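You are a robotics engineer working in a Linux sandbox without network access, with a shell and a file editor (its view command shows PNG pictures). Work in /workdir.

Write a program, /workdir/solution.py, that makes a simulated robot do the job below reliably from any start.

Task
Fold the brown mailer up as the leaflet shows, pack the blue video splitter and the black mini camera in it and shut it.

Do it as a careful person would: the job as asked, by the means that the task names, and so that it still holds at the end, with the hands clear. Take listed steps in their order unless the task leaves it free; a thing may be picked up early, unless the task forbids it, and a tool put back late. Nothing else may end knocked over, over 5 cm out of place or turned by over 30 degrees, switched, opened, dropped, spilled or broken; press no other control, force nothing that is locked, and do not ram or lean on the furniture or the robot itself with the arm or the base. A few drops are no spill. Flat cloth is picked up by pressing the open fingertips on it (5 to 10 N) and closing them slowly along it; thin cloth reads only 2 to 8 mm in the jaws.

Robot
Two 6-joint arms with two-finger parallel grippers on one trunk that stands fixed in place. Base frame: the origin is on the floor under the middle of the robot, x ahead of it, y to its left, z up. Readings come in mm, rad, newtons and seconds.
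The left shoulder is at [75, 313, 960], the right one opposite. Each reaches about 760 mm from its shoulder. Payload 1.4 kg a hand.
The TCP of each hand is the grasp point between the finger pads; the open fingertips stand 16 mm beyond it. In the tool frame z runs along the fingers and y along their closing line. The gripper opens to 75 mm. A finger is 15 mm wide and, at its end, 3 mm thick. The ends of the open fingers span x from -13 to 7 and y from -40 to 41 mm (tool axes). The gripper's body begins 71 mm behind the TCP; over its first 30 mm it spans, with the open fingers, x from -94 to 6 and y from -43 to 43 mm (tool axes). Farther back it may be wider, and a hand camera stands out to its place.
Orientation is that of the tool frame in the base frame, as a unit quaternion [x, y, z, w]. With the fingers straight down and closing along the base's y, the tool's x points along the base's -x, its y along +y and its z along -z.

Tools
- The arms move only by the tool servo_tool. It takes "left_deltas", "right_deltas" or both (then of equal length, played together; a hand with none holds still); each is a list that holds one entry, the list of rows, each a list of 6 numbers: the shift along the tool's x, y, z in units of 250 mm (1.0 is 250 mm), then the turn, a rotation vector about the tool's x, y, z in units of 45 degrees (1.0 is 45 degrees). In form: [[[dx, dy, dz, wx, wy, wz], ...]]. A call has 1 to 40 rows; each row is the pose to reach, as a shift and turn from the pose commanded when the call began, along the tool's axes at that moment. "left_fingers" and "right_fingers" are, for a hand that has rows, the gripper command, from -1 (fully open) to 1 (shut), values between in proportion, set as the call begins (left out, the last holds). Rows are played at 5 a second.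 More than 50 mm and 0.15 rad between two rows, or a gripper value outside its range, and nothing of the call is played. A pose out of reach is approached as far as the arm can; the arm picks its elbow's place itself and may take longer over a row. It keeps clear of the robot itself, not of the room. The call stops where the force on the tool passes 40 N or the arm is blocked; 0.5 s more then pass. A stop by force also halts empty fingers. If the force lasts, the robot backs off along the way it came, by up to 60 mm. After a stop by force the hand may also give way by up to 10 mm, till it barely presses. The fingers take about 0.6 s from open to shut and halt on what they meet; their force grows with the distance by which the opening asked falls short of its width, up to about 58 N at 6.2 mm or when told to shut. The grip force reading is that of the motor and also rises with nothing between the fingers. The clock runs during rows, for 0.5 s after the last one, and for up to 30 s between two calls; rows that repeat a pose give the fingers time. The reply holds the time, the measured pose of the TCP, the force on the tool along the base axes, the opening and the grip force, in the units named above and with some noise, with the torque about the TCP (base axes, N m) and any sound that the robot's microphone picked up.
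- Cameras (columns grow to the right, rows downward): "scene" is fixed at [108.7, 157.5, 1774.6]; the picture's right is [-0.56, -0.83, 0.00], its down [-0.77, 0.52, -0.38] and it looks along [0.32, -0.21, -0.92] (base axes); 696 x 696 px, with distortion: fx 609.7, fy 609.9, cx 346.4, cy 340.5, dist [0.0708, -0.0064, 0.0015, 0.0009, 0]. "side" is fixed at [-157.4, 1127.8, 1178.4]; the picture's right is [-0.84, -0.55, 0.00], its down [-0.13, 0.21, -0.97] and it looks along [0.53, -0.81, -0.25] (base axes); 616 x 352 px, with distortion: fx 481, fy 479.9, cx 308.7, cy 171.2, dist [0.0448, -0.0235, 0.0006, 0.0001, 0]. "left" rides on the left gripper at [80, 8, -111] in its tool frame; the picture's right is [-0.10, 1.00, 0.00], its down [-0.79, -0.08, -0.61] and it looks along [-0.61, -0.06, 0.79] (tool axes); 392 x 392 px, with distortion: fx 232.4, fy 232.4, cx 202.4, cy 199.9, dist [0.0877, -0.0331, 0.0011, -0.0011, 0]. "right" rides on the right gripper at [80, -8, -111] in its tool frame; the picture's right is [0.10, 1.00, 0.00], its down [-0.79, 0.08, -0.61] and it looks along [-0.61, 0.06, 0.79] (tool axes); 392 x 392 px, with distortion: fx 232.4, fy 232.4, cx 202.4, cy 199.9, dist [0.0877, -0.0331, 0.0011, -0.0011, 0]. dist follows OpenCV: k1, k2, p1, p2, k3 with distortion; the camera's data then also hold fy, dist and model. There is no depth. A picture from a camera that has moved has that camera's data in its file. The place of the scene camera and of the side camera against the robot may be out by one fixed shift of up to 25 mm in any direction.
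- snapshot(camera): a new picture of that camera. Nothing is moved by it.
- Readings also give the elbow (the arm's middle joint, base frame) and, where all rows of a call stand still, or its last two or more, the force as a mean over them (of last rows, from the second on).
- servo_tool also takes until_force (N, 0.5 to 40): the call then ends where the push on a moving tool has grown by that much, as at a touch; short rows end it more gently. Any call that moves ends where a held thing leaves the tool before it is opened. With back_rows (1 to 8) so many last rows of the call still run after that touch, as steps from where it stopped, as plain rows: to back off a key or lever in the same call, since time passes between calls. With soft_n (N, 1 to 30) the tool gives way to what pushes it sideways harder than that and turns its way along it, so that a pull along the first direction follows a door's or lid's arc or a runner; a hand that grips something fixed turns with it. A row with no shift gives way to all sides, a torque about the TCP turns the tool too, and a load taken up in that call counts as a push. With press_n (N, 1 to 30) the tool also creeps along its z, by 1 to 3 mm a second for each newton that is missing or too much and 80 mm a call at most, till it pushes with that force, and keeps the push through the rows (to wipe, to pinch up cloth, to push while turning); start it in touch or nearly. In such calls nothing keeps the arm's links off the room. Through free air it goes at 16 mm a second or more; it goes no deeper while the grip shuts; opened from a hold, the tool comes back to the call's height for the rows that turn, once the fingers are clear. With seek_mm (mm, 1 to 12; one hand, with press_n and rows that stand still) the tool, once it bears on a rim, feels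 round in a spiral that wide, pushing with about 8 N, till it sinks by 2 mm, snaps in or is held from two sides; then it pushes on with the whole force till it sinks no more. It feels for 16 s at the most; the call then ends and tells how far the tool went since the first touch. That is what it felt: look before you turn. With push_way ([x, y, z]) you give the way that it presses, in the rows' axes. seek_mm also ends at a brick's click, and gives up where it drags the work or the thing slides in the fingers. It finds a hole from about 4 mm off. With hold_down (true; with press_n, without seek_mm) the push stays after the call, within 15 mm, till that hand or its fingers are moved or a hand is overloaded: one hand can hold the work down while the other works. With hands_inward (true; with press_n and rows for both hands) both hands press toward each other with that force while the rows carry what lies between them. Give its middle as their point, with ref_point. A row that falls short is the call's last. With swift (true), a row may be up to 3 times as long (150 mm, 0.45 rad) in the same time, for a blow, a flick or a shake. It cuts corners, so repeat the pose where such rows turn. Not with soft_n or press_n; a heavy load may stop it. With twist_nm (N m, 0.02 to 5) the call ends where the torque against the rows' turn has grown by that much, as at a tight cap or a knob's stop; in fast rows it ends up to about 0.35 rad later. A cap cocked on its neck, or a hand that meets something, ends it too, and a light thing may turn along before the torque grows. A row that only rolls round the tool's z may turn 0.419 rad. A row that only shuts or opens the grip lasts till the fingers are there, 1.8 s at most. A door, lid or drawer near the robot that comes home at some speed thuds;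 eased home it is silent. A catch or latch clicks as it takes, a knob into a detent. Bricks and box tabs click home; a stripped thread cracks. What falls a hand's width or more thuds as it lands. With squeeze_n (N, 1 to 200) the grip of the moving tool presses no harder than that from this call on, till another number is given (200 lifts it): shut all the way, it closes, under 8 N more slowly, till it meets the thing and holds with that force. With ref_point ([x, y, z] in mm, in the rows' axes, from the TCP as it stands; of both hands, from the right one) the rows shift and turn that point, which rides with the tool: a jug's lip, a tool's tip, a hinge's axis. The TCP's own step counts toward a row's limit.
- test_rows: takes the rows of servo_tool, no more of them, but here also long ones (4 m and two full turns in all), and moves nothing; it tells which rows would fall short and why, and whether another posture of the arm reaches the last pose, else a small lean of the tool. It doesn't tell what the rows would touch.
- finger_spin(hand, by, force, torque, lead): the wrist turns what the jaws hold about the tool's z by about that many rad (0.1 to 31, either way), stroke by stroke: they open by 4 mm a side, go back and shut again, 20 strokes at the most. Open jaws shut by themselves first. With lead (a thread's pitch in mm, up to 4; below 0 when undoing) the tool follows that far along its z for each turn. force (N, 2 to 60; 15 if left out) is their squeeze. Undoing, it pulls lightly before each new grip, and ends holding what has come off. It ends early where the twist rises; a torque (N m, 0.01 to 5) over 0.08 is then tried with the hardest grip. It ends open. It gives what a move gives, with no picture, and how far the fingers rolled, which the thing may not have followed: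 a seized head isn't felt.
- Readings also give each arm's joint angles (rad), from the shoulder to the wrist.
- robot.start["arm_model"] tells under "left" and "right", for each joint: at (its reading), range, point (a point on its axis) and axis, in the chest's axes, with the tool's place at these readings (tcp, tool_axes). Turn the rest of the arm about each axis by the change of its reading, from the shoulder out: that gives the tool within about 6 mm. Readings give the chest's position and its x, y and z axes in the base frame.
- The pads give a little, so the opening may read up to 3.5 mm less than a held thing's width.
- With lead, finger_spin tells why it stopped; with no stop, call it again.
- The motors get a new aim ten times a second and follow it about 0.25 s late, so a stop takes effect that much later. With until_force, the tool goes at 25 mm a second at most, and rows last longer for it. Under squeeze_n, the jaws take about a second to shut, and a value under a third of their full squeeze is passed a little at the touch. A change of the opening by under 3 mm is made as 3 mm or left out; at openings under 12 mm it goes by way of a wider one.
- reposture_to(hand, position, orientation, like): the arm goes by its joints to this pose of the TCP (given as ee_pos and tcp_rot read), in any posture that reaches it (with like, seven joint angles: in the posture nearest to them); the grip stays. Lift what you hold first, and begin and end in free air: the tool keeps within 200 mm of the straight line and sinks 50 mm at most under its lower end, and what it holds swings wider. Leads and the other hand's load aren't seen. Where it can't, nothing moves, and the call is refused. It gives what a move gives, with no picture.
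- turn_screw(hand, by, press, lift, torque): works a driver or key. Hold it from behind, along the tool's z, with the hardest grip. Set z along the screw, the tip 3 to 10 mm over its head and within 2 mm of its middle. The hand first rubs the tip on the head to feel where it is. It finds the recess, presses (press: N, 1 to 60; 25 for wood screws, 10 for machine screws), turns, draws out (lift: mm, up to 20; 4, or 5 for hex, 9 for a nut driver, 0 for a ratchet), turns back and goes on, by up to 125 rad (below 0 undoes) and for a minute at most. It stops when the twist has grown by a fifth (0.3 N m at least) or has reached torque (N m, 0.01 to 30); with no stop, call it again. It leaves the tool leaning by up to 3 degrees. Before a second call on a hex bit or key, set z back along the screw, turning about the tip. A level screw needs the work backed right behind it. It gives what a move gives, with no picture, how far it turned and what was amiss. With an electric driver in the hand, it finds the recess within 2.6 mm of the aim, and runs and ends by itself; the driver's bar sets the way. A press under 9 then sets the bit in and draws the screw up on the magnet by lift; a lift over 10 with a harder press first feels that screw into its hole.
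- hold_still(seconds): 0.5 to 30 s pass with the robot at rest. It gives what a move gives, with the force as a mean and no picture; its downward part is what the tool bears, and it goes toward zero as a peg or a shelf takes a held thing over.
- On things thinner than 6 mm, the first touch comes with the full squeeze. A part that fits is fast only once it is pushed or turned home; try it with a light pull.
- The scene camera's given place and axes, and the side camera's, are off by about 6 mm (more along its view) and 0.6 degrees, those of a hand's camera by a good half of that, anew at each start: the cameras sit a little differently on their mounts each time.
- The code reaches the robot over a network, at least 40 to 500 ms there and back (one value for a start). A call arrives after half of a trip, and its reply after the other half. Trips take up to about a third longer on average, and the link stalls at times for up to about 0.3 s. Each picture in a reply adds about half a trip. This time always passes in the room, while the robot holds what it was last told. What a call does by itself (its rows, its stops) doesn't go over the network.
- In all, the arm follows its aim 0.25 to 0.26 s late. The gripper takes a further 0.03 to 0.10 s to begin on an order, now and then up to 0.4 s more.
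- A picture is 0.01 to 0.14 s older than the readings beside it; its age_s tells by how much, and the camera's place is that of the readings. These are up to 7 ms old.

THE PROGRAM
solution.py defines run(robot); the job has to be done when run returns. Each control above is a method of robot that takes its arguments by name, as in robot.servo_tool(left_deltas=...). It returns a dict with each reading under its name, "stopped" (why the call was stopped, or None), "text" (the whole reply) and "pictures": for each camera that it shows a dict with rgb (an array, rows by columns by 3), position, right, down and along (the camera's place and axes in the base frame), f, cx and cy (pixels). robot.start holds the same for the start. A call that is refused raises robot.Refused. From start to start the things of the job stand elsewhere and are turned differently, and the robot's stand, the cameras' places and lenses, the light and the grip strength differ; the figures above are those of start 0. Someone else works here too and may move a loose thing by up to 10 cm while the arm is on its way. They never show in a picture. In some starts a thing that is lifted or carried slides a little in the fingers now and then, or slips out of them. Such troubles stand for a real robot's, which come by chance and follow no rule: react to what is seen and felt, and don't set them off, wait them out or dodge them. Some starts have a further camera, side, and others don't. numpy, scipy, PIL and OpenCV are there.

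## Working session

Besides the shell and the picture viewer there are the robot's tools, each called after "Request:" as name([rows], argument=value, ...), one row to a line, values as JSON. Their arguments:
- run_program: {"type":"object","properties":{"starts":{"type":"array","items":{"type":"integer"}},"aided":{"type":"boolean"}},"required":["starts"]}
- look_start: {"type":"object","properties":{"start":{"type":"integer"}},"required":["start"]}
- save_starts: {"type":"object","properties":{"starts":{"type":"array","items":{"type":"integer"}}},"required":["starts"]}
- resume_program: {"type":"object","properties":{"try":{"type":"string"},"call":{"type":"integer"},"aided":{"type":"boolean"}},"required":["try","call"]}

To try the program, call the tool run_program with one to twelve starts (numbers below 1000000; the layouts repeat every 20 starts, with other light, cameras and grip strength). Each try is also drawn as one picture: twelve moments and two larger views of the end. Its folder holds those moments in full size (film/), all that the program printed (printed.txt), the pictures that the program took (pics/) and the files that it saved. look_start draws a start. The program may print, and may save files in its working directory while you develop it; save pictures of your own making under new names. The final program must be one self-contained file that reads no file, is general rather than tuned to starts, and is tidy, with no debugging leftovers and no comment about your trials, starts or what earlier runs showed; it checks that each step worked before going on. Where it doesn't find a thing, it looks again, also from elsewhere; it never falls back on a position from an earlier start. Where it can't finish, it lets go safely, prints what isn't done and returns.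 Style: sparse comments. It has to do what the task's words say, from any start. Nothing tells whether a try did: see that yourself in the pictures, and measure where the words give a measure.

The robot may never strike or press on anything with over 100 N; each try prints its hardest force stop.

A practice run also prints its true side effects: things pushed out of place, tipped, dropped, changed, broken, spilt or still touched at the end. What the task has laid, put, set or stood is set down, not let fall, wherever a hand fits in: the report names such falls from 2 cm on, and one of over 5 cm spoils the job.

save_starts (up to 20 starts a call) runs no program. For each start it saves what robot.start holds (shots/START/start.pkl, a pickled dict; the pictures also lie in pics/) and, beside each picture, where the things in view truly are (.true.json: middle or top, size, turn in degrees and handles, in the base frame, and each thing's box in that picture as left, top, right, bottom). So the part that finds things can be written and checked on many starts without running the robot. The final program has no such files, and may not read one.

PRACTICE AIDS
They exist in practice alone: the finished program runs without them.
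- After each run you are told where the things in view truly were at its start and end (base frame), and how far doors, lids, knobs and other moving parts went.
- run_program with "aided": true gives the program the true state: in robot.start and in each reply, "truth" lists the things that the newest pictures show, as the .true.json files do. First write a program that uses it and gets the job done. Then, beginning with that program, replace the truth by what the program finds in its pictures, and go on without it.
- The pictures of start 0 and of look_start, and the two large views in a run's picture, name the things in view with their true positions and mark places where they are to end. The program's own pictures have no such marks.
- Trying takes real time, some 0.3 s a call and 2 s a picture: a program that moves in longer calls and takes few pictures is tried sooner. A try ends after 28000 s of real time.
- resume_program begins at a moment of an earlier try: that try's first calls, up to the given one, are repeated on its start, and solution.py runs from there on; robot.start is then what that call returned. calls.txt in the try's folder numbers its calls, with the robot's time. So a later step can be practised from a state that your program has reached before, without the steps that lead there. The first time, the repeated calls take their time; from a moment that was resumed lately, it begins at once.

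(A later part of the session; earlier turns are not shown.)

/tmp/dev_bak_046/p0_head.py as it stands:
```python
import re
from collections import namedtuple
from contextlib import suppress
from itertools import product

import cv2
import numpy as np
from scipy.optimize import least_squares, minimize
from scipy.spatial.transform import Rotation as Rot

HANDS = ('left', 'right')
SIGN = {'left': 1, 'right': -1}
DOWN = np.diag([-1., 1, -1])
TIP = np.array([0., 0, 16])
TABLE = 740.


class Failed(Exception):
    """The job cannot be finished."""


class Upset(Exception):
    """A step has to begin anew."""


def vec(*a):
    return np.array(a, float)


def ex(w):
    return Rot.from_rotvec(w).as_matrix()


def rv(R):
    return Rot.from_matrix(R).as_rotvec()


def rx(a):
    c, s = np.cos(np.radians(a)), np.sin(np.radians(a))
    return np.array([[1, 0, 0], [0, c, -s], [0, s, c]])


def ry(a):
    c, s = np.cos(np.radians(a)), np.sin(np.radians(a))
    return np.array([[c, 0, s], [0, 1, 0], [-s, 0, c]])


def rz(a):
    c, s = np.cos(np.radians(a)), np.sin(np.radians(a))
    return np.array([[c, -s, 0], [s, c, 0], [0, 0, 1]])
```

```bash
cd /workdir; cat dev/fin.sh; cat dev/mk.sh; cat dev/boxed.py; cat /tmp/b2.py; cat /tmp/b3.py; cat dev/m8.py
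```

```text
cd /workdir/dev; sh build.sh p4_fold.py p5_pack.py p6_lid.py p7_job.py
#!/bin/sh
# mk.sh [NNN stage]
cd /workdir/dev; sh build.sh p4_fold.py p5_pack.py p6_lid.py p7_job.py dbg.py m8.py
if [ -n "$1" ]; then sed -i "s/^RESUME=None/RESUME=('$1','$2')/" ../solution.py; grep "^== $2 " ../runs/$1_*/log.txt; fi
# features of all in-box candidates of the mini camera
import sys,pickle,glob,json,re,os
exec(''.join(open('/workdir/dev/'+f).read() for f in 'p0_head.py p1_arm.py p2_eye.py p3_base.py p4_fold.py p5_pack.py'.split()))
from PIL import Image
from pic import pic
_b=blobs; LAST=[0]
def blobs(view,seeds):
    for b in _b(view,seeds): LAST[0]=b; yield b
out=[]
for d in sorted(glob.glob('/workdir/runs/04[3-9]_*')+glob.glob('/workdir/runs/05*_*'))[int(sys.argv[1])::2]:
    if not os.path.exists(d+'/log.pkl'): continue
    L=open(d+'/log.txt').read(); m=re.search(r'== splitter call (\d+)',L); e=re.search(r'== (wings|end|fail) call (\d+)',L)
    if not m or not e: continue
    try: R=pickle.load(open(d+'/log.pkl','rb'))
    except Exception as x: print(d,x); continue
    for i,r in enumerate(R):
        if r['call']=='snapshot' and int(m[1])<r['n']<=int(e[2]) and r['args']['camera']!='right':
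            try: f=pic(os.path.basename(d),r['n'])
            except Exception: continue
            P=json.load(open(f[:-3]+'json')); P['rgb']=np.array(Image.open(f).convert('RGB')); v=View(P); h=r['args']['camera']
            B=Belief(); B.x,B.P,B.mount=r['belief']; q=None
            if h!='scene':
                a=next(x for x in R[i::-1] if x['call']!='snapshot')['r']; q=Arm(h,a).q
                if a['left_grasp_force']>15: continue
            t=r['r'].get('truth',[]); t=t['things'] if isinstance(t,dict) else t; t=[x['centre'] for x in t if 'mini camera' in x['name']]
            o,T=B.frame()
            for fit,place in find(v,*B.camera(v,h,q,B.x),CAMERA,TABLE+3):
                hull,colour,contrast=LAST[0][:3]; l=(vec(*place[:2],740)-o)@T
                mask=cv2.fillConvexPoly(np.zeros(v.warm.shape,np.uint8),hull.astype(int),1); ring=cv2.dilate(mask,np.ones((15,15)))>cv2.dilate(mask,np.ones((7,7)))
                out.append(dict(run=os.path.basename(d),n=r['n'],cam=h,fit=fit,inside=bool((abs(l[:2])<(95,55)).all()),l=l,true=bool(t) and np.linalg.norm(vec(*t[0][:2])-place[:2])<30,known=bool(t),
                  contrast=contrast,warm=np.log((colour[0]+8)/(colour[2]+8)),around=float(np.median(v.warm[ring])),cold=float(np.percentile(v.warm[mask>0],5)),tone=v.tone,f=f))
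pickle.dump(out,open(f'/tmp/boxed{sys.argv[1]}.pkl','wb')); print(len(out))
import pickle,numpy as np
from collections import defaultdict
D=pickle.load(open('/tmp/boxed0.pkl','rb'))+pickle.load(open('/tmp/boxed1.pkl','rb'))
np.set_printoptions(precision=2,suppress=True,linewidth=200)
pc=lambda a:np.percentile(a,(0,2,10,50,90,98,100))
for cam in('scene','left'):
  for inside in(True,False):
    for true in(True,False):
        S=[d for d in D if d['cam']==cam and d['inside']==inside and d['true']==true and d['fit']>(.6 if inside else .7)]
        if not S: continue
        best={}
        for d in S:
            k=d['run'],d['n']
            if k not in best or d['fit']>best[k]['fit']: best[k]=d
        print(cam,'inside' if inside else 'outside',true,len(S),len(best))
        for k,f in dict(fit=lambda d:d['fit'],contrast=lambda d:d['contrast'],warm=lambda d:d['warm'],diff=lambda d:d['around']-d['warm'],cold=lambda d:d['cold']).items(): print('    ',k,pc([f(d) for d in best.values()]))
        if not true and len(best)<25:
            for d in best.values(): print('       ',d['run'],d['n'],'%.2f c%.1f w%.2f a%.2f'%(d['fit'],d['contrast'],d['warm'],d['around']),d['l'][:2].round(),d['known'])
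import pickle,numpy as np,cv2
from PIL import Image
D=pickle.load(open('/tmp/boxed0.pkl','rb'))+pickle.load(open('/tmp/boxed1.pkl','rb'))
np.set_printoptions(precision=2,suppress=True,linewidth=200)
pc=lambda a:np.percentile(a,(0,2,10,50,90,98,100))
C={}
def tone(f):
    if f not in C:
        rgb=cv2.GaussianBlur(np.array(Image.open(f).convert('RGB')).astype(np.float32),(0,0),.7); top=rgb.max(2); warm=np.log((rgb[...,0]+8)/(rgb[...,2]+8)); lum=rgb.mean(2)
        ok=top<248; b=ok&(lum>np.percentile(lum[ok],80))
        C[f]=np.median(warm[b]),np.percentile(warm[b],25)
    return C[f]
for cam in('scene','left'):
  for inside in(True,False):
    for true in(True,False):
        S=[d for d in D if d['cam']==cam and d['inside']==inside and d['true']==true and d['fit']>(.6 if inside else .7)]
        if not S: continue
        best={}
        for d in S:
            k=d['run'],d['n']
            if k not in best or d['fit']>best[k]['fit']: best[k]=d
        print(cam,'inside' if inside else 'outside',true,len(S),len(best))
        for k in (0,1): print('    ',k,pc([tone(d['f'])[k]-d['warm'] for d in best.values()]))
        if not true: print('      ',sorted((round(tone(d['f'])[0]-d['warm'],2),round(d['fit'],2)) for d in best.values()))
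CHEAT[0]=False
SHY={0:578,1:478,2:578,3:528,4:528,5:528,6:478,7:528,8:528,9:428,10:578,11:428,12:578,13:428,14:578,15:528,16:528,17:528,18:478,19:528}
DRY='dry' in os.getcwd()
_spot=Packer.spot; _find=find; SC=[]
def find(*a):
    SC[:]=list(_find(*a)); return list(SC)
def _sp(self,name,thing,boxed=False):
    x=None if DRY else _spot(self,name,thing,boxed)
    t=[t for t in things(self.body.robot.start if DRY else REC[-1]['r']) if t['name'].endswith(thing.name[4:])]
    if DRY:
        x=self.__dict__.setdefault('staged',{}).setdefault(thing.name,vec(*t[0]['centre'][:2],t[0]['yaw']))
        return None if boxed and abs(self.local(np.r_[x[:2],740])[0])>95 else x
    log('  SPOT',name,thing.name,'boxed'*boxed,None if x is None else v3(x),' '.join('%.2f'%s for s in sorted((c[0] for c in SC),reverse=True)[:4]),'true',[(v3(t['centre']),t['yaw'],t['tilt']) for t in t],'local',None if x is None else v3(self.local(np.r_[x[:2],740])))
    return x
Packer.spot=_sp
_cg=Packer.choose_grip
def _c(self,thing,place,*a):
    g=_cg(self,thing,place,*a); log('  GRIP cost,az,pitch,roll,jaws',v3(g))
    if DRY: print('   grip',thing.name,v3(place),'->',v3(g))
    return g
Packer.choose_grip=_c
if DRY:
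    Worker.holds=lambda s,h:s.__dict__.get('has')==h
    _pk=Packer.pick
    def _p(s,thing,*a):
        s.has=thing.hand; s.thing=thing.name; return _pk(s,thing,*a)
    Packer.pick=_p
    _put=Packer.put
    def _pt(s,h,foot,O,c):
        R=s.belief.frame()[1]@O; s.staged[s.thing]=np.r_[s.world(foot,DOWN)[0][:2],np.degrees(np.arctan2(R[1,1],R[0,1]))+90]; r=_put(s,h,foot,O,c); s.has=None; return r
    Packer.put=_pt
    Worker.pinch=lambda s,h,least=1:s.go({},{h:0},rest=3)
    View.table_end=lambda *a:SHY[startno()%20]-800
    _mv=Body.move
    def _mm(s,w,j=None,**k):
        _mv(s,w,j,**k); s.clicks+=any(-26.5<a.aim[2][2]<-25.5 for a in s.arm.values())*2
        for h,a in s.arm.items():
            if JOB[0].__dict__.get('has')==h: a.width=42
    Body.move=_mm
STAGES='survey clearC clearS earR earL square front fears hold sides splitter backS camera wings flap tuckw shut'.split()
_steps=Job.steps
def _st(job):
    def wrap(name,f):
        def g():
            if name not in job.marked: job.marked.append(name); mark(job,name)
            else: log('  AGAIN',name)
            r=f()
            if name=='survey': log('  EDGE',job.edge,SHY[startno()%20]-786)
            return r
        return g
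    job.marked=[]; out=[(w,wrap(n,f),*r) for n,(w,f,*r) in zip(STAGES,_steps(job))]
    return out[STAGES.index(RESUME[1]) if RESUME and not DRY else 0:STAGES.index(UNTIL)+1]
Job.steps=_st
_lg=Job.let_go
def _l(job): log('FAILED'); mark(job,'fail'); _lg(job)
Job.let_go=_l
RESUME=None
UNTIL='shut'
_ff=Closer.felt_flap
def _f(s):
    r=118 if DRY else _ff(s); log('  felt %.0f'%r); return r
Closer.felt_flap=_f
if DRY:
    _tf=Closer.tuck_flap
    def _t(s): _tf(s); s.dry_lid=89
    Closer.tuck_flap=_t
    def _l2(s,h,p,st):
        if p[1]=='flap': s.belief.expect({'lid':getattr(s,'dry_lid',40)})
        return [s.belief.fold(k) for k in p]
    Worker.choose=_l2
_ch=Worker.choose
def _c2(s,h,p,st):
    r=_ch(s,h,p,st); log('  CHOSE',h,p,v3(r),'true',v3([ang(s,k) for k in p])); return r
Worker.choose=_c2
def run(robot):
    global RESUME
    job=Job(Spy(robot)); JOB.append(job)
    RESUME=eval(open('/workdir/dev/resume.txt').read())[startno()] if robot.start['time_s']>1 else None
    if RESUME and not DRY: restore(job,f'/workdir/runs/{RESUME[0]}_start{startno()}/state_{RESUME[1]}.pkl')
    with suppress(OSError): exec(open("/workdir/dev/tweak.py").read(),{**globals(),"job":job} if "job.work" in open("/workdir/dev/tweak.py").read() else globals())
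    try: job.work()
    finally: mark(job,'end')
_lru=lru_cache; LEGS=[None]
def lru_cache(n):
    def d(f): LEGS[0]=_lru(n)(f); return LEGS[0]
    return d
_mv2=Body.move
def _m2(s,w,j=None,*a,**k):
    f=sys._getframe(1)
    if f.f_code.co_name=='route':
        L=f.f_locals; r=[L['leg'](a,b) for a,b in zip(L['way'],L['way'][1:])]
        if min(r)<=L['enough'] or set(L['way'])&set(range(2,10)):
            t=('  ROUTE',f.f_back.f_code.co_name,L['h'],L['way'],v3(r),'enough %.0f'%L['enough'],'old %.0f'%max(map(L['least'],L['ways'][:19])),v3(JOB[0].local(L['ends'][0][0])),'->',v3(JOB[0].local(L['tip'])))
            (print if DRY else log)(*t)
    return _mv2(s,w,j,*a,**k)
Body.move=_m2
```

```bash
cd /workdir; cat dev/p2_eye.py
```

```text
# ---------------------------------------------------------------- the mailer's shape

U, V, Z = np.eye(3)
CARD = 3.


def blank():
    """Each panel: parent, the way it lies from its crease, and its outline, which begins with that crease."""
    wall = lambda s: [(-105, 59 * s), (105, 59 * s), (105, 127 * s), (-105, 127 * s)]
    corner = [(92, 285), (89.5, 293.5), (84, 300), (75, 303)]
    panels = {'base': (None, V, [(-108.5, -59), (108.5, -59), (108.5, 59), (-108.5, 59)]),
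              'front': ('base', -V, wall(-1)), 'back': ('base', V, wall(1)),
              'lid': ('back', V, [(-97, 127), (97, 127), (97, 241.3), (-97, 241.3)]),
              'flap': ('lid', V, [(-92, 241.3), (92, 241.3)] + corner + [(-u, v) for u, v in corner[::-1]])}
    for h, s in (('left', -1), ('right', 1)):
        put = lambda points, t=1: [(u * s, v * t) for u, v in points]
        ear = [(105, 125.5), (105, 62), (155, 62), (159, 66), (159, 110), (133, 124)]
        panels[h + ' front ear'] = ('front', s * U, put(ear, -1))
        panels[h + ' back ear'] = ('back', s * U, put(ear))
        panels[h + ' wing'] = ('lid', s * U, put([(97, 235), (97, 130), (112, 133), (128, 143), (143, 158.5), (156, 179), (156, 214)]))
        panels[h + ' outer'] = ('base', s * U, put([(108.5, 59.4), (108.5, -59.4), (176.3, -59.4), (176.3, 59.4)]))
        panels[h + ' top'] = (h + ' outer', s * U, put([(176.3, 55), (176.3, -55), (183.1, -55), (183.1, 55)]))
        panels[h + ' inner'] = (h + ' top', s * U, put([(183.1, 55), (183.1, -55), (249.5, -54), (249.5, 54)]))
    return {k: (parent, way, np.array([(u, v, CARD / 2) for u, v in outline])) for k, (parent, way, outline) in panels.items()}


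PANELS = blank()
NAMES = list(PANELS)
SLOTS = [np.array([(s * u, t * v, CARD / 2) for u, v in ((99.5, 20), (104, 20), (104, 43), (99.5, 43))])
         for s in (-1, 1) for t in (-1, 1)]


def hinged(folds):
    """Turn and shift of each panel from its place in the flat blank."""
    poses = {}
    for a, (name, (parent, way, outline)) in zip(folds, PANELS.items()):
        R, t = poses[parent] if parent else (np.eye(3), np.zeros(3))
        fold = rx(a * way[1]) if way[1] else ry(-a * way[0])
        poses[name] = R @ fold, t + R @ (outline[0] - fold @ outline[0])
    return np.array([p[0] for p in poses.values()]), np.array([p[1] for p in poses.values()])


def sides(outline):
    """Start, end and outward normal of each side of a convex outline."""
    a, b = outline, np.roll(outline, -1, 0)
    n = np.cross(b - a, Z) / np.linalg.norm(b - a, axis=1)[:, None]
    return a, b, n * np.sign(((a - outline.mean(0)) * n).sum(1))[:, None]


def inside(outline, points, margin=0.):
    a, _, n = sides(outline)
    return (points @ n.T - (a * n).sum(1)).max(-1) < margin


def marks(gap=5.):
    """Points along all edges: panel, place, outward normal, and the panel that folds there (-1 on a cut edge)."""
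    rows = []
    for k, (name, (parent, _, outline)) in enumerate(PANELS.items()):
        for shape, sign in [(outline, 1)] + [(slot, -1) for slot in SLOTS if not parent]:
            for a, b, n in zip(*sides(shape)):
                count = round(np.linalg.norm(b - a) / gap)
                for p in a + (b - a) * (np.arange(count)[:, None] + .5) / max(count, 1):
                    joined = [j for j, other in enumerate(PANELS.values()) if j != k and inside(other[2], p + .5 * n)]
                    if not (name == 'front' and abs(p[0]) < 12 and p[1] < -100):
                        rows.append((k, p, sign * n, max(k, joined[0]) if joined else -1))
    return [np.array(column) for column in zip(*rows)]


OWNER, PLACE, OUTWARD, CREASE = marks()


# ---------------------------------------------------------------- seeing

class View:
    """A picture and the camera that took it."""

    def __init__(self, picture):
        self.eye = np.array(picture['position'], float)
        self.axes = Rot.from_matrix(np.array([picture[k] for k in ('right', 'down', 'along')]).T).as_matrix()
        self.focal, self.middle = vec(picture['f'], picture.get('fy', picture['f'])), vec(picture['cx'], picture['cy'])
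        self.dist = np.array(picture.get('dist', [0] * 5), float)
        self.rgb = cv2.GaussianBlur(picture['rgb'].astype(np.float32), (0, 0), .7)
        self.size = vec(*self.rgb.shape[1::-1])
        self.light = np.log(self.rgb.mean(2) + 8)
        self.warm = np.log((self.rgb[..., 0] + 8) / (self.rgb[..., 2] + 8))
        top = self.rgb.max(2)
        dark = top < (.3 + .25 * np.mean(top > 250)) * np.percentile(top, 92)
        solid = cv2.morphologyEx(dark.astype(np.uint8), cv2.MORPH_OPEN, np.ones((7, 7)))
        self.hidden = cv2.dilate(solid, np.ones((9, 9))).astype(np.float32)
        self.tone = np.percentile(self.warm[self.hidden == 0], 85)

    def project(self, points, eye=None, axes=None):
        d = (points - (self.eye if eye is None else eye)) @ (self.axes if axes is None else axes)
        depth = np.maximum(d[..., 2], .3 * np.linalg.norm(d, axis=-1))
        x, y = d[..., 0] / depth, d[..., 1] / depth
        k1, k2, p1, p2 = self.dist[:4]
        r = np.minimum(x * x + y * y, 1.8)
        s = 1 + k1 * r + k2 * r * r
        return self.middle + self.focal * np.stack([x * s + 2 * p1 * x * y + p2 * (r + 2 * x * x),
                                                    y * s + p1 * (r + 2 * y * y) + 2 * p2 * x * y], -1)

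    def ground(self, pixel, z, eye, axes):
        ray = axes @ np.r_[cv2.undistortPoints(((pixel - self.middle) / self.focal)[None, None], np.eye(3), self.dist).ravel(), 1]
        return eye + ray * (z - eye[2]) / min(ray[2], -.01)

    def sample(self, image, pixels, border=0):
        p = pixels.astype(np.float32)
        return cv2.remap(image, p[..., 0], p[..., 1], cv2.INTER_LINEAR, borderValue=border)

    def table_end(self, eye, axes):
        """The y at which the bright table top ends on the right, or None."""
        x, y = np.meshgrid(np.arange(300, 640, 8.), np.arange(-100, -460, -3.), indexing='ij')
        pixels = self.project(np.stack([x, y, np.full(x.shape, TABLE)], -1), eye, axes)
        bright = self.sample(self.rgb.mean(2), np.clip(pixels, 0, self.size - 1))
        drop = np.median(bright[:, :-4] - bright[:, 4:], 0) / np.median(bright[:, :10])
        return y[0, 2 + drop.argmax()] if drop.max() > .25 else None

    def fingertip(self, guess):
        x, y = int(guess[0]) - 16, int(guess[1]) - 14
        patch = cv2.resize(self.rgb[y:y + 36, x:x + 33].max(2), None, fx=4, fy=4, interpolation=cv2.INTER_CUBIC)
        mask = (patch < np.percentile(patch, (8, 70)).mean()).astype(np.uint8)
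        mask = cv2.morphologyEx(mask, cv2.MORPH_OPEN, cv2.getStructuringElement(cv2.MORPH_ELLIPSE, (13, 13)))
        count, label = cv2.connectedComponents(mask)
        rows, columns = np.nonzero(label == np.bincount(label[-1], minlength=count + 1)[1:].argmax() + 1)
        near = (rows > rows.min(initial=999) + 4) & (rows < rows.min(initial=999) + 16)
        return vec(x + (columns[near].mean() + .5) / 4 - .5, y + rows.min() / 4 - .5) if near.any() else vec(0, 0)

    def edges(self, folds, eye, axes):
        """The marks in sight from eye, in the mailer's frame, and what lies round each."""
        R, t = hinged(folds)
        face = np.sign(((eye - t) * R[:, :, 2]).sum(1) - CARD / 2)
        flat = PLACE + Z * CARD / 2 * face[OWNER, None]
        points = np.einsum('nij,nj->ni', R[OWNER], flat) + t[OWNER]
        outward = np.einsum('nij,nj->ni', R[OWNER], OUTWARD)
        sight = points - eye
        far = np.linalg.norm(sight, axis=1)
        pixels = self.project(points, eye, axes)
        k = np.flatnonzero((np.abs(np.r_[folds, 90])[CREASE] > 35) & (np.abs((sight * R[OWNER, :, 2]).sum(1)) > .1 * far)
                           & ((pixels > 4) & (pixels < self.size - 5)).all(1))
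        covered, backed = np.zeros((2, len(k)), bool)
        rays = np.array([sight[k] + 2.5 * outward[k], sight[k] - 2.5 * outward[k]])
        for j, (_, _, outline) in enumerate(PANELS.values()):
            origin, way = (eye - t[j]) @ R[j], rays @ R[j]
            s = (CARD / 2 - origin[2]) / np.where(np.abs(way[..., 2]) < 1e-6, 1e-6, way[..., 2])
            hit = inside(outline, origin + s[..., None] * way) & (OWNER[k] != j) & (s > 0)
            covered |= hit[1] & (s[1] < 1) | hit[0] & (s[0] < 1 - 8 / far[k])
            backed |= hit[0]
        k, backed = k[~covered], backed[~covered]
        along = self.project(points[k] + np.cross(R[OWNER[k], :, 2], outward[k]), eye, axes) - pixels[k]
        normal = along[:, ::-1] * (1, -1) / (np.linalg.norm(along, axis=1)[:, None] + 1e-9)
        normal *= np.sign(((self.project(points[k] + outward[k], eye, axes) - pixels[k]) * normal).sum(1))[:, None]
        cut = (CREASE[k] < 0) & ((sight[k] * outward[k]).sum(1) < -.15 * far[k])
        return Edges(k, flat[k], points[k], pixels[k], normal, backed, cut)

    def response(self, edges, span):
        """How much each place along each mark's normal looks like the end of a card face."""
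        steps = np.arange(-span - 2, span + 2.1, .5)
        line = edges.pixels[:, None] + steps[:, None] * edges.normal[:, None]
        side = edges.normal[:, None, ::-1] * (1, -1)
        light, warm = (sum(self.sample(image, line + k * side) for k in (-1.2, 0, 1.2)) / 3 for image in (self.light, self.warm))
        dim, pale = light[:, 1:-7] - light[:, 7:-1], warm[:, 1:-7] - warm[:, 7:-1]
        brown = np.clip((np.maximum(warm[:, :-8], warm[:, 1:-7]) - self.tone + .42) / .2, 0, 1)
        value = np.where(edges.cut[:, None], np.maximum(dim, 0) / .5 + pale / .6, np.where(edges.backed[:, None], dim / .25, pale / .3))
        value = np.maximum(value, -dim / .25 * edges.backed[:, None])
        clear = self.sample(self.hidden, line, 1) < .1
        clear = clear[:, :-8] & clear[:, 8:]
        return steps[4:-4], np.tanh(np.maximum(value, 0)) * brown * clear, clear, brown


Edges = namedtuple('Edges', 'number flat points pixels normal backed cut')
POSE, FOLDS = slice(0, 3), slice(33, 33 + len(NAMES))
ERRORS = {'scene': slice(3, 9), 'left': slice(9, 21), 'right': slice(21, 33)}
SLACK = vec(1.5, 1.5, 1.5, .4, .4, .4)


class Belief:
    """The mailer's place and folds, and the errors of the scene camera and the arms, with their covariance."""

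    def __init__(self):
        arm = np.r_[.8, 1.2, 1.5, 2.2, 1.8, 2.5, SLACK]
        self.P = np.diag(np.r_[9, 9, 3, 14, 14, 16, .8, .8, .8, arm, arm, np.full(len(NAMES), .1)] ** 2)
        self.x = np.zeros(len(self.P))
        self.mount = {h: vec(80, 8 * SIGN[h], -111) for h in HANDS}

    def frame(self, x=None):
        x = self.x if x is None else x
        return vec(x[0], x[1], TABLE), rz(x[2])

    def fold(self, name):
        return self.x[FOLDS][NAMES.index(name)]

    def expect(self, folds, doubt=6):
        for name, angle in folds.items():
            self.reset(FOLDS.start + NAMES.index(name), angle, doubt)

    def reset(self, k, value, doubt):
        self.x[k], self.P[k], self.P[:, k] = value, 0, 0
        self.P[k, k] = np.diag(doubt ** 2) if isinstance(k, slice) else doubt ** 2

    def stir(self, shift, turn):
        self.P[POSE, POSE] += np.diag(vec(shift, shift, turn) ** 2)
        self.P[FOLDS, FOLDS] += np.diag(np.where(np.abs(self.x[FOLDS]) > 5, 1.5, .1))

    def camera(self, view, name, q, x):
        """The camera's place and axes in the base frame."""
        error = x[ERRORS[name]]
        tilt = ex(np.radians(error[-3:]))
        if name == 'scene':
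            return view.eye + error[:3], tilt @ view.axes
        tip, R = fk(name, q + np.radians(error[:6]))[:2]
        return tip + error[6:9] + tilt @ R @ (self.mount[name] - TIP), tilt @ R @ fk(name, q)[1].T @ view.axes

    def relative(self, view, name, q, x):
        (origin, turn), (eye, axes) = self.frame(x), self.camera(view, name, q, x)
        return turn.T @ (eye - origin), turn.T @ axes

    def gauge(self, view, h, q, width):
        """Finds where a hand's camera sits from its open fingertips."""
        axes = fk(h, q)[1].T @ view.axes
        tips = np.array([(6.6, s * (width / 2 + 1.9), 16) for s in (-1, 1)])
        seen = np.array([view.fingertip(p) for p in view.project(tips, self.mount[h], axes)])
        found = least_squares(lambda eye: (view.project(tips, eye, axes) - seen).ravel(), self.mount[h])
        good = np.abs(found.fun).max() < 1 and np.linalg.norm(found.x - self.mount[h]) < 14
        if good:
            self.mount[h] = found.x
        return good

    def match(self, view, name, q, x):
        """Fits the edges from the guess x: the state, its covariance, and which marks were found and which in the open."""
        used = np.r_[POSE, ERRORS[name], FOLDS]
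        prior, P = np.linalg.inv(self.P), self.P

        def image(x, edges):
            R, t = hinged(x[FOLDS])
            k = OWNER[edges.number]
            return view.project(np.einsum('nij,nj->ni', R[k], edges.flat) + t[k], *self.relative(view, name, q, x))

        for share in (1, .55, .3, .15, .08):
            edges = view.edges(x[FOLDS], *self.relative(view, name, q, x))
            if len(edges.number) < 12:
                return self.x, self.P, edges.number[:0], edges.number
            J = np.zeros((len(edges.number), len(x)))
            for k in used:
                J[:, k] = ((image(x + np.eye(len(x))[k] * .01, edges) - edges.pixels) * edges.normal).sum(1) * 100
            doubt = np.clip(np.sqrt(((J @ self.P) * J).sum(1)), 0, 14) * share
            steps, value, clear, _ = view.response(edges, int(2 * doubt.max()) + 3)
            move = np.zeros(len(x))
            for narrow in (1.2, .9, .7, .55, .45):
                width = np.hypot(doubt * narrow, 1.1)
                like = value ** 3 * np.exp(-.5 * ((steps - (J @ move)[:, None]) / width[:, None]) ** 2)
                total = like.sum(1)
                weight = .3 * total / (total + .25) / (1.8 + .15 * width ** 2)
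                P = np.linalg.inv(prior + J.T @ (J * weight[:, None]))
                move = P @ (J.T @ (weight * (like * steps).sum(1) / (total + 1e-9)) + prior @ (self.x - x))
            x = x + move
        near = np.abs(steps - (J @ move)[:, None]) <= 1.5
        return x, P, edges.number[(value * near).max(1) > .35], edges.number[(clear & near).any(1)]

    def sweep(self, view, name, q, shift, turn, best=3):
        """The likeliest places of the mailer within this shift and turn of the believed one."""
        edges = view.edges(self.x[FOLDS], *self.relative(view, name, q, self.x))
        keep = np.flatnonzero(~edges.backed)
        keep = keep[::len(keep) // 130 + 1]
        if len(keep) < 10:
            return []
        eye, axes = self.camera(view, name, q, self.x)
        step = max(shift / 22, 3)
        scale = view.focal[0] / np.linalg.norm(eye - self.frame()[0]) * step
        warm = cv2.GaussianBlur(np.clip(view.warm, view.tone - .4, view.tone), (0, 0), max(scale * .5, 1))
        grid = np.arange(-shift, shift + 1, step)
        shifts = np.stack(np.meshgrid(grid, grid, [0]), -1).reshape(-1, 3)
        guesses = []
        for a in np.arange(-turn, turn + .1, step / 2.5):
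            points = edges.points[keep] @ rz(self.x[2] + a).T + self.frame()[0]
            pixels = view.project(points + shifts[:, None], eye, axes)
            c, s = np.cos(np.radians(a)), np.sin(np.radians(a))
            across = edges.normal[keep] @ vec((c, -s), (s, c)) * (scale * .8 + 1)
            step_down = view.sample(warm, pixels - across) - view.sample(warm, pixels + across)
            score = (np.clip(step_down, -.1, .3) * (view.sample(view.hidden, pixels, 1) < .5)).sum(1)
            guesses.append((score.max(), *shifts[score.argmax(), :2], a))
        chosen = []
        for _, *move in sorted(guesses, reverse=True):
            if all(np.abs((np.array(move) - other) * (1, 1, 2.5)).max() > 2.5 * step for other in chosen):
                chosen.append(np.array(move))
        return [self.x + np.r_[move, np.zeros(len(self.x) - 3)] for move in chosen[:best]]

    def scan(self, view, name, q, panel, angles):
        """The angle of this panel's fold that explains the picture best."""
        x, seat, k, scores = self.x.copy(), self.relative(view, name, q, self.x), NAMES.index(panel), []
        for x[FOLDS.start + k] in angles:
            edges = view.edges(x[FOLDS], *seat)
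            _, value, clear, brown = view.response(edges, 2) if len(edges.number) else np.zeros((4, 0, 1))
            score = value.max(1) - (1.35 - brown.max(1) - .15 * edges.backed) * clear.any(1)
            scores.append(score[CREASE[edges.number] != k].sum())
        return angles[np.argmax(scores + 4 * np.exp(-.5 * ((angles - self.fold(panel)) / 12) ** 2))]
```

```bash
cd /workdir; cat dev/p7_job.py dev/p6_lid.py; cat dev/build.sh; cat dev/p0_head.py
```

```text
class Job(Closer):
    def steps(self):
        """What is achieved, how, the hands that draw back after an upset, and the number of tries."""
        return [('find the mailer', self.survey, HANDS, 2),
                ('move ' + CAMERA.name + ' clear', lambda: self.clear_way(CAMERA), ['left'], 7),
                ('move ' + SPLITTER.name + ' clear', lambda: self.clear_way(SPLITTER), ['right'], 7),
                ('fold the right back ear', lambda: self.back_ear('right'), HANDS, 5),
                ('fold the left back ear', lambda: self.back_ear('left'), HANDS, 5),
                ('raise the back wall', self.square_up, HANDS, 3),
                ('raise the front wall', self.front_wall, ['left'], 5),
                ('fold the front ears', self.front_ears, HANDS, 1),
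                ('hold the back wall upright', self.hold_back_wall, HANDS, 3),
                ('lock the side walls', self.side_walls, HANDS, 1),
                ('pack ' + SPLITTER.name, lambda: self.pack(SPLITTER), HANDS, 8),
                ('leave the mailer within reach', lambda: not self.slide('right', 0), HANDS, 4),
                ('pack ' + CAMERA.name, lambda: self.pack(CAMERA), HANDS, 8),
                ('fold the wings', self.crease_wings, HANDS, 5),
                ('fold the flap', self.crease_flap, HANDS, 3),
                ('tuck the wings in', self.tuck_wings, HANDS, 5),
                ('shut the lid', self.shut, HANDS, 7)]

    def let_go(self):
        self.back_off(*HANDS)
        for h in HANDS:
            if self.holds(h):
                self.set_aside(h, self.world((230 * SIDE[h], 125 * (not self.folded), 0), DOWN)[0], self.belief.x[2])
        self.park(*HANDS)

    def work(self):
        steps = self.steps()
        try:
            while steps:
                what, step, hands, tries = steps[0]
                self.insist(what, step, *hands, tries=tries)
                steps.pop(0)
            print('The mailer is packed and shut.')
        except (Failed, self.body.robot.Refused) as error:
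            print(f'Stopped at: {error}. Not done:', ', '.join(dict.fromkeys(step[0] for step in steps)))
            with suppress(Upset, self.body.robot.Refused):
                self.let_go()


def run(robot):
    Job(robot).work()


# ---------------------------------------------------------------- shutting

HINGE = vec(0, 59, 69.5)
LID, SPAN = 114.3, 68
WING_STATES = (-3, 53), (-3, 40), (8, 50), (23, 25), (38, 10), (25, 87), (40, 87)
LID_STATES = (89, 90), (76, 100), (62, 45), (50, 56), (40, 54), (30, 54)


class Closer(Packer):
    def on_wing(self, h, lid, wing, point):
        """A point given from a wing's crease (out, behind, along), and the wing's turn."""
        s = SIDE[h]
        turn = rx(lid) @ rz(-s * wing)
        return HINGE + 97 * s * U + turn @ (vec(*point) * (s, 1, 1)), turn

    def wing_pose(self, h, wing, back=0):
        p, turn = self.on_wing(h, self.belief.fold('lid'), wing, (36, 0, 72))
        O = turn @ stance(h, 90, 0, 43)
        return p - back * O[:, 2], O

    def crease_wings(self):
        self.slide('left', 0, askew=any(self.arm[h].spare(*self.world(*self.wing_pose(h, 0, 45))[:2]) < 0 for h in HANDS))
        rest = {h: self.belief.fold(h + ' wing') for h in HANDS}
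        for h in HANDS:
            self.route(h, *self.world(*self.wing_pose(h, rest[h], 60))[:2], 50)
            self.check(h)
            self.go({h: [self.wing_pose(h, rest[h], 40), self.wing_pose(h, rest[h])]}, step=20)
            self.pinch(h)
        self.go({h: [self.wing_pose(h, w) for w in np.linspace(rest[h], 55, 4)] for h in HANDS})
        for h in HANDS:
            self.go({h: [self.wing_pose(h, w) for w in (70, 85, 103)]}, rest=2)
            self.go({h: [self.wing_pose(h, w) for w in (80, 55)]})
        self.go({}, {h: 18 for h in HANDS}, rest=1)
        self.go({h: [self.wing_pose(h, 52, 60)] for h in HANDS})
        self.belief.expect({h + ' wing': 50 for h in HANDS}, 6)
        return min(self.measure(h, h + ' wing', 0, 80) for h in HANDS) > 38

    def flap_pose(self, lid, flap, back=0, push=0):
        O = rx(lid + flap) @ stance('left', 90, 0, 40)
        p = HINGE + rx(lid) @ (LID * Z) + rx(lid + flap) @ (-52, 0, 33)
        return p - back * O[:, 2], O, push * rx(lid) @ V

    def watch(self):
        self.go({h: [((150 * SIDE[h], 0, 215), stance(h, 15, 6, 27))] for h in HANDS}, {h: SPAN for h in HANDS}, rest=1)

    def crease_flap(self):
        h, o = 'left', 'right'
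        self.take_wall(o)
        self.go({o: [(*self.side_pose(o), -8 * Z)]})
        lean = max(18 - self.belief.fold('flap'), 0)
        lid, flap = self.belief.fold('lid') - .3 * lean, self.belief.fold('flap') + 1.3 * lean
        self.route(h, *self.world(*self.flap_pose(lid, flap, 65))[:2], 56)
        self.go({h: [self.flap_pose(lid, flap, 45), self.flap_pose(lid, flap)]}, step=20)
        self.pinch(h)
        rolls = (0, 20, 0, 2), (-4, 40, 0, 3), (-12, 60, 0, 4), (-20, 80, 0, 4), (-28, 100, 0, 4), (-33, 113, 0, 4)
        self.go({h: [self.flap_pose(*roll) for roll in rolls if roll[1] > flap]}, rest=2)
        self.go({h: [self.flap_pose(*angles) for angles in ((-20, 85), (-8, 62), (0, 54))], o: [self.side_pose(o)]})
        self.go({}, {h: 22, o: 35}, rest=1)
        self.go({h: [self.flap_pose(0, 54, 60)], o: [self.side_pose(o, 55)]})
        self.belief.expect({'flap': 52, 'lid': 0}, 5)
        self.watch()
        return self.measure(h, 'flap', 0, 66) > 35

    def astride_wing(self, h, lid, wing, height, behind=0, push=NONE):
        """A hand with one fingertip on the wing's outer face and the other behind the lid."""
        s, O = SIDE[h], stance(h, -42, 10, 17) @ ry(.5 * max(lid, 0))
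        across = SPAN * O[:, 1] * np.sign(O[1, 1])
        depth = across[1] - behind - np.interp(lid, (0, 25), (6, 2))
        outer = vec(s * (98.5 + depth / np.tan(np.radians(wing))), -depth, height)
        return HINGE + rx(lid) @ (outer + across / 2 - 7 * O[:, 0]), rx(lid) @ O, rx(lid) @ (vec(*push) * (-s, -1, -1))

    def squeeze_wings(self, *rows):
        self.go({h: [self.astride_wing(h, *row) for row in rows] for h in HANDS}, step=8, rest=1)
        if any((self.tip(h) - self.aim(h)[0])[0] * SIDE[h] > 10 for h in HANDS):
            raise Upset

    def tuck_wings(self):
        self.watch()
        self.belief.expect({'back': 90}, .5)
        lid, wing = np.min([self.choose(h, ('lid', h + ' wing'), WING_STATES) for h in HANDS], 0)
        if lid > 17:
            return wing > 70
        lid = max(lid, -6)
        for h in HANDS:
            p, O, _ = self.astride_wing(h, lid, 36, 86, 9)
            self.go({h: [(p + (25 * SIDE[h], -40, 70), stance(h, 20, 15, 25)), (p + 50 * Z, O)]})
        self.go({h: [self.astride_wing(h, lid, 36, 86, 9)] for h in HANDS}, step=15)
        self.squeeze_wings((lid, 50, 86, 9), (lid, 70, 83, 9, (1.4, 0, .5)))
        self.squeeze_wings((lid, 85, 80, 8, (2.4, 0, 1)), (lid, 100, 77, 7, (3.4, 0, 1.5)))
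        for rows in (((lid, 73), (6, 70), (14, 68)), ((22, 68), (30, 69)), ((40, 72), (50, 75))):
            self.squeeze_wings(*((a, 100, height, 0, (3.2, 1.2, 2)) for a, height in rows))
        held = {h: self.astride_wing(h, 50, 100, 75) for h in HANDS}

        def beside(h, lid, push, out=26):
            return held[h][0] + out * SIDE[h] * U + (rx(lid) - rx(50)) @ (97 * Z), held[h][1], rx(lid) @ vec(0, -1, -.7) * push
        self.go({h: [beside(h, 52, 1.5), beside(h, 60, 2), beside(h, 69, 2)] for h in HANDS}, step=8, rest=10)
        self.go({h: [beside(h, 45, 0), (held[h][0] + (60 * SIDE[h], 0, 85), stance(h, 0, 25, 25))] for h in HANDS}, step=20)
        self.belief.expect({h + ' wing': 87 for h in HANDS}, 4)
        self.belief.expect({'lid': 38}, 8)
        self.see('scene', 40, 10)

    def cage(self, jaws, *rows, rest=1):
        """Moves the left hand with one fingertip on the lid and the other on the flap, tilted back against the lid."""
        def pose(lid, height, tilt, gap=0, ahead=0, down=0):
            turn = rx(max(lid - tilt, -8))
            p = HINGE + rx(lid) @ (12, 1.5 + gap, height) - turn @ V * jaws / 2
            return p, turn @ stance('left', 90, 0, 14), rx(lid) @ (0, -ahead, -down)
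        self.go({'left': [pose(*row) for row in rows]}, {'left': jaws}, step=8, rest=rest)

    def felt_flap(self):
        """The flap's angle, from where the fingertips on it and on the lid are."""
        arm = self.arm['left']
        rear, front = (self.local(arm.tip + s * (arm.width / 2 - 1.5) * arm.R[:, 1]) - HINGE for s in (1, -1))
        _, v, z = rx(np.degrees(np.arctan2(rear[1], rear[2]))) @ front - LID * Z
        return np.degrees(np.arctan2(-v, z)) % 360

    def pin_pose(self, z, force=0):
        """The right fingertips over the side wall, where they hold the mailer down."""
        return (103.5 + .4 * (z - 71), 8, z), stance('right', 0, 10, 30), -force * Z

    def lid_state(self):
        h = 'right'
        if self.parked(h):
            self.route(h, *self.world(*self.pin_pose(150))[:2])
        self.go({h: [self.pin_pose(150), self.pin_pose(125)]}, {h: 0}, rest=1)
        self.belief.expect({side + ' wing': 88 for side in HANDS}, 1)
        return self.choose(h, ('lid', 'flap'), LID_STATES)

    def tuck_flap(self):
        """Squeezes the flap in against the lid, and brings both down behind the front wall."""
        h, lid = 'left', self.belief.fold('lid')
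        self.cage(75, (lid, 90, 46, 17), (20 + lid / 2, 66, 50, 1, .5, 5))
        self.cage(75, (43, 60, 49, 0, .3, 7.5))
        self.go({}, {h: 65}, rest=2)
        self.cage(65, (43, 54, 43, 0, 1.8, 5.5))
        for jaws in (56, 51, 46):
            self.go({}, {h: jaws}, rest=2)
            if self.felt_flap() > 112:
                self.cage(jaws, (55, 54, 37, 0, 5, 5.3), (64, 55, 42, 0, 7, 4.5))
                self.cage(jaws, (74, 58, 64, 0, 7.5, 2))
                self.cage(75, (79, 58, 75, 0, 7, 1.5))
                return self.cage(75, (91, 60, 88, 0, 12), rest=10)

    def shut(self):
        h, o, away = 'left', 'right', ((-90, -20, 215), stance('left', 60, 10, 15))
        lid, flap = self.lid_state()
        if lid > 84:
            self.park(*HANDS)
            return self.measure('scene', 'lid', 50, 95) > 70
        if lid > 56 and flap < 75:
            raise Failed('tuck the flap in')
        self.go({o: [self.pin_pose(z) for z in (85, 76, 71)] + [self.pin_pose(70, 3)]}, step=10, rest=1)
        self.go({o: [self.pin_pose(71, 22)]}, rest=1)
        if self.tip(o)[2] < 55:
            raise Upset
        self.unpark(h)
        self.go({h: [away]}, {h: 75})
        self.cage(75, (min(lid, 46), 118, 46, 32))
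        self.check(h)
        if lid > 56:
            self.cage(75, (lid, 85, lid, 25), (lid, 85, lid, 0, 2), (91, 85, 88, 0, 12), rest=25)
        else:
            self.tuck_flap()
        p, O = self.aim(h)
        self.go({h: [(p, O)]}, {h: 75}, rest=1)
        self.go({h: [(p + 20 * Z, O), ((*p[:2], 200), O), away]}, step=30)
        self.go({o: [self.pin_pose(72)]})
cd /workdir/dev; cat p0_head.py p1_arm.py p2_eye.py p3_base.py "$@" > ../solution.py
"""Folds the mailer, packs the video splitter and the mini camera in it and shuts it.

A hinged model of the mailer is fitted to the pictures. Moves are given in its frame (u right, v back, z up)
as a fingertip pose and a push, in mm, degrees and newtons.
"""
import re
from collections import namedtuple
from contextlib import suppress
from functools import lru_cache
from itertools import product

import cv2
import numpy as np
from scipy.optimize import least_squares, minimize
from scipy.spatial.transform import Rotation as Rot

HANDS = ('left', 'right')
SIGN = {'left': 1, 'right': -1}
DOWN = np.diag([-1., 1, -1])
TIP = np.array([0., 0, 16])
TABLE = 740.


class Failed(Exception):
    """The job cannot be finished."""


class Upset(Exception):
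    """A step has to begin anew."""


def vec(*a):
    return np.array(a, float)


def ex(w):
    return Rot.from_rotvec(w).as_matrix()


def rv(R):
    return Rot.from_matrix(R).as_rotvec()


def rx(a):
    c, s = np.cos(np.radians(a)), np.sin(np.radians(a))
    return np.array([[1, 0, 0], [0, c, -s], [0, s, c]])


def ry(a):
    c, s = np.cos(np.radians(a)), np.sin(np.radians(a))
    return np.array([[c, 0, s], [0, 1, 0], [-s, 0, c]])


def rz(a):
    c, s = np.cos(np.radians(a)), np.sin(np.radians(a))
    return np.array([[c, -s, 0], [s, c, 0], [0, 0, 1]])
```

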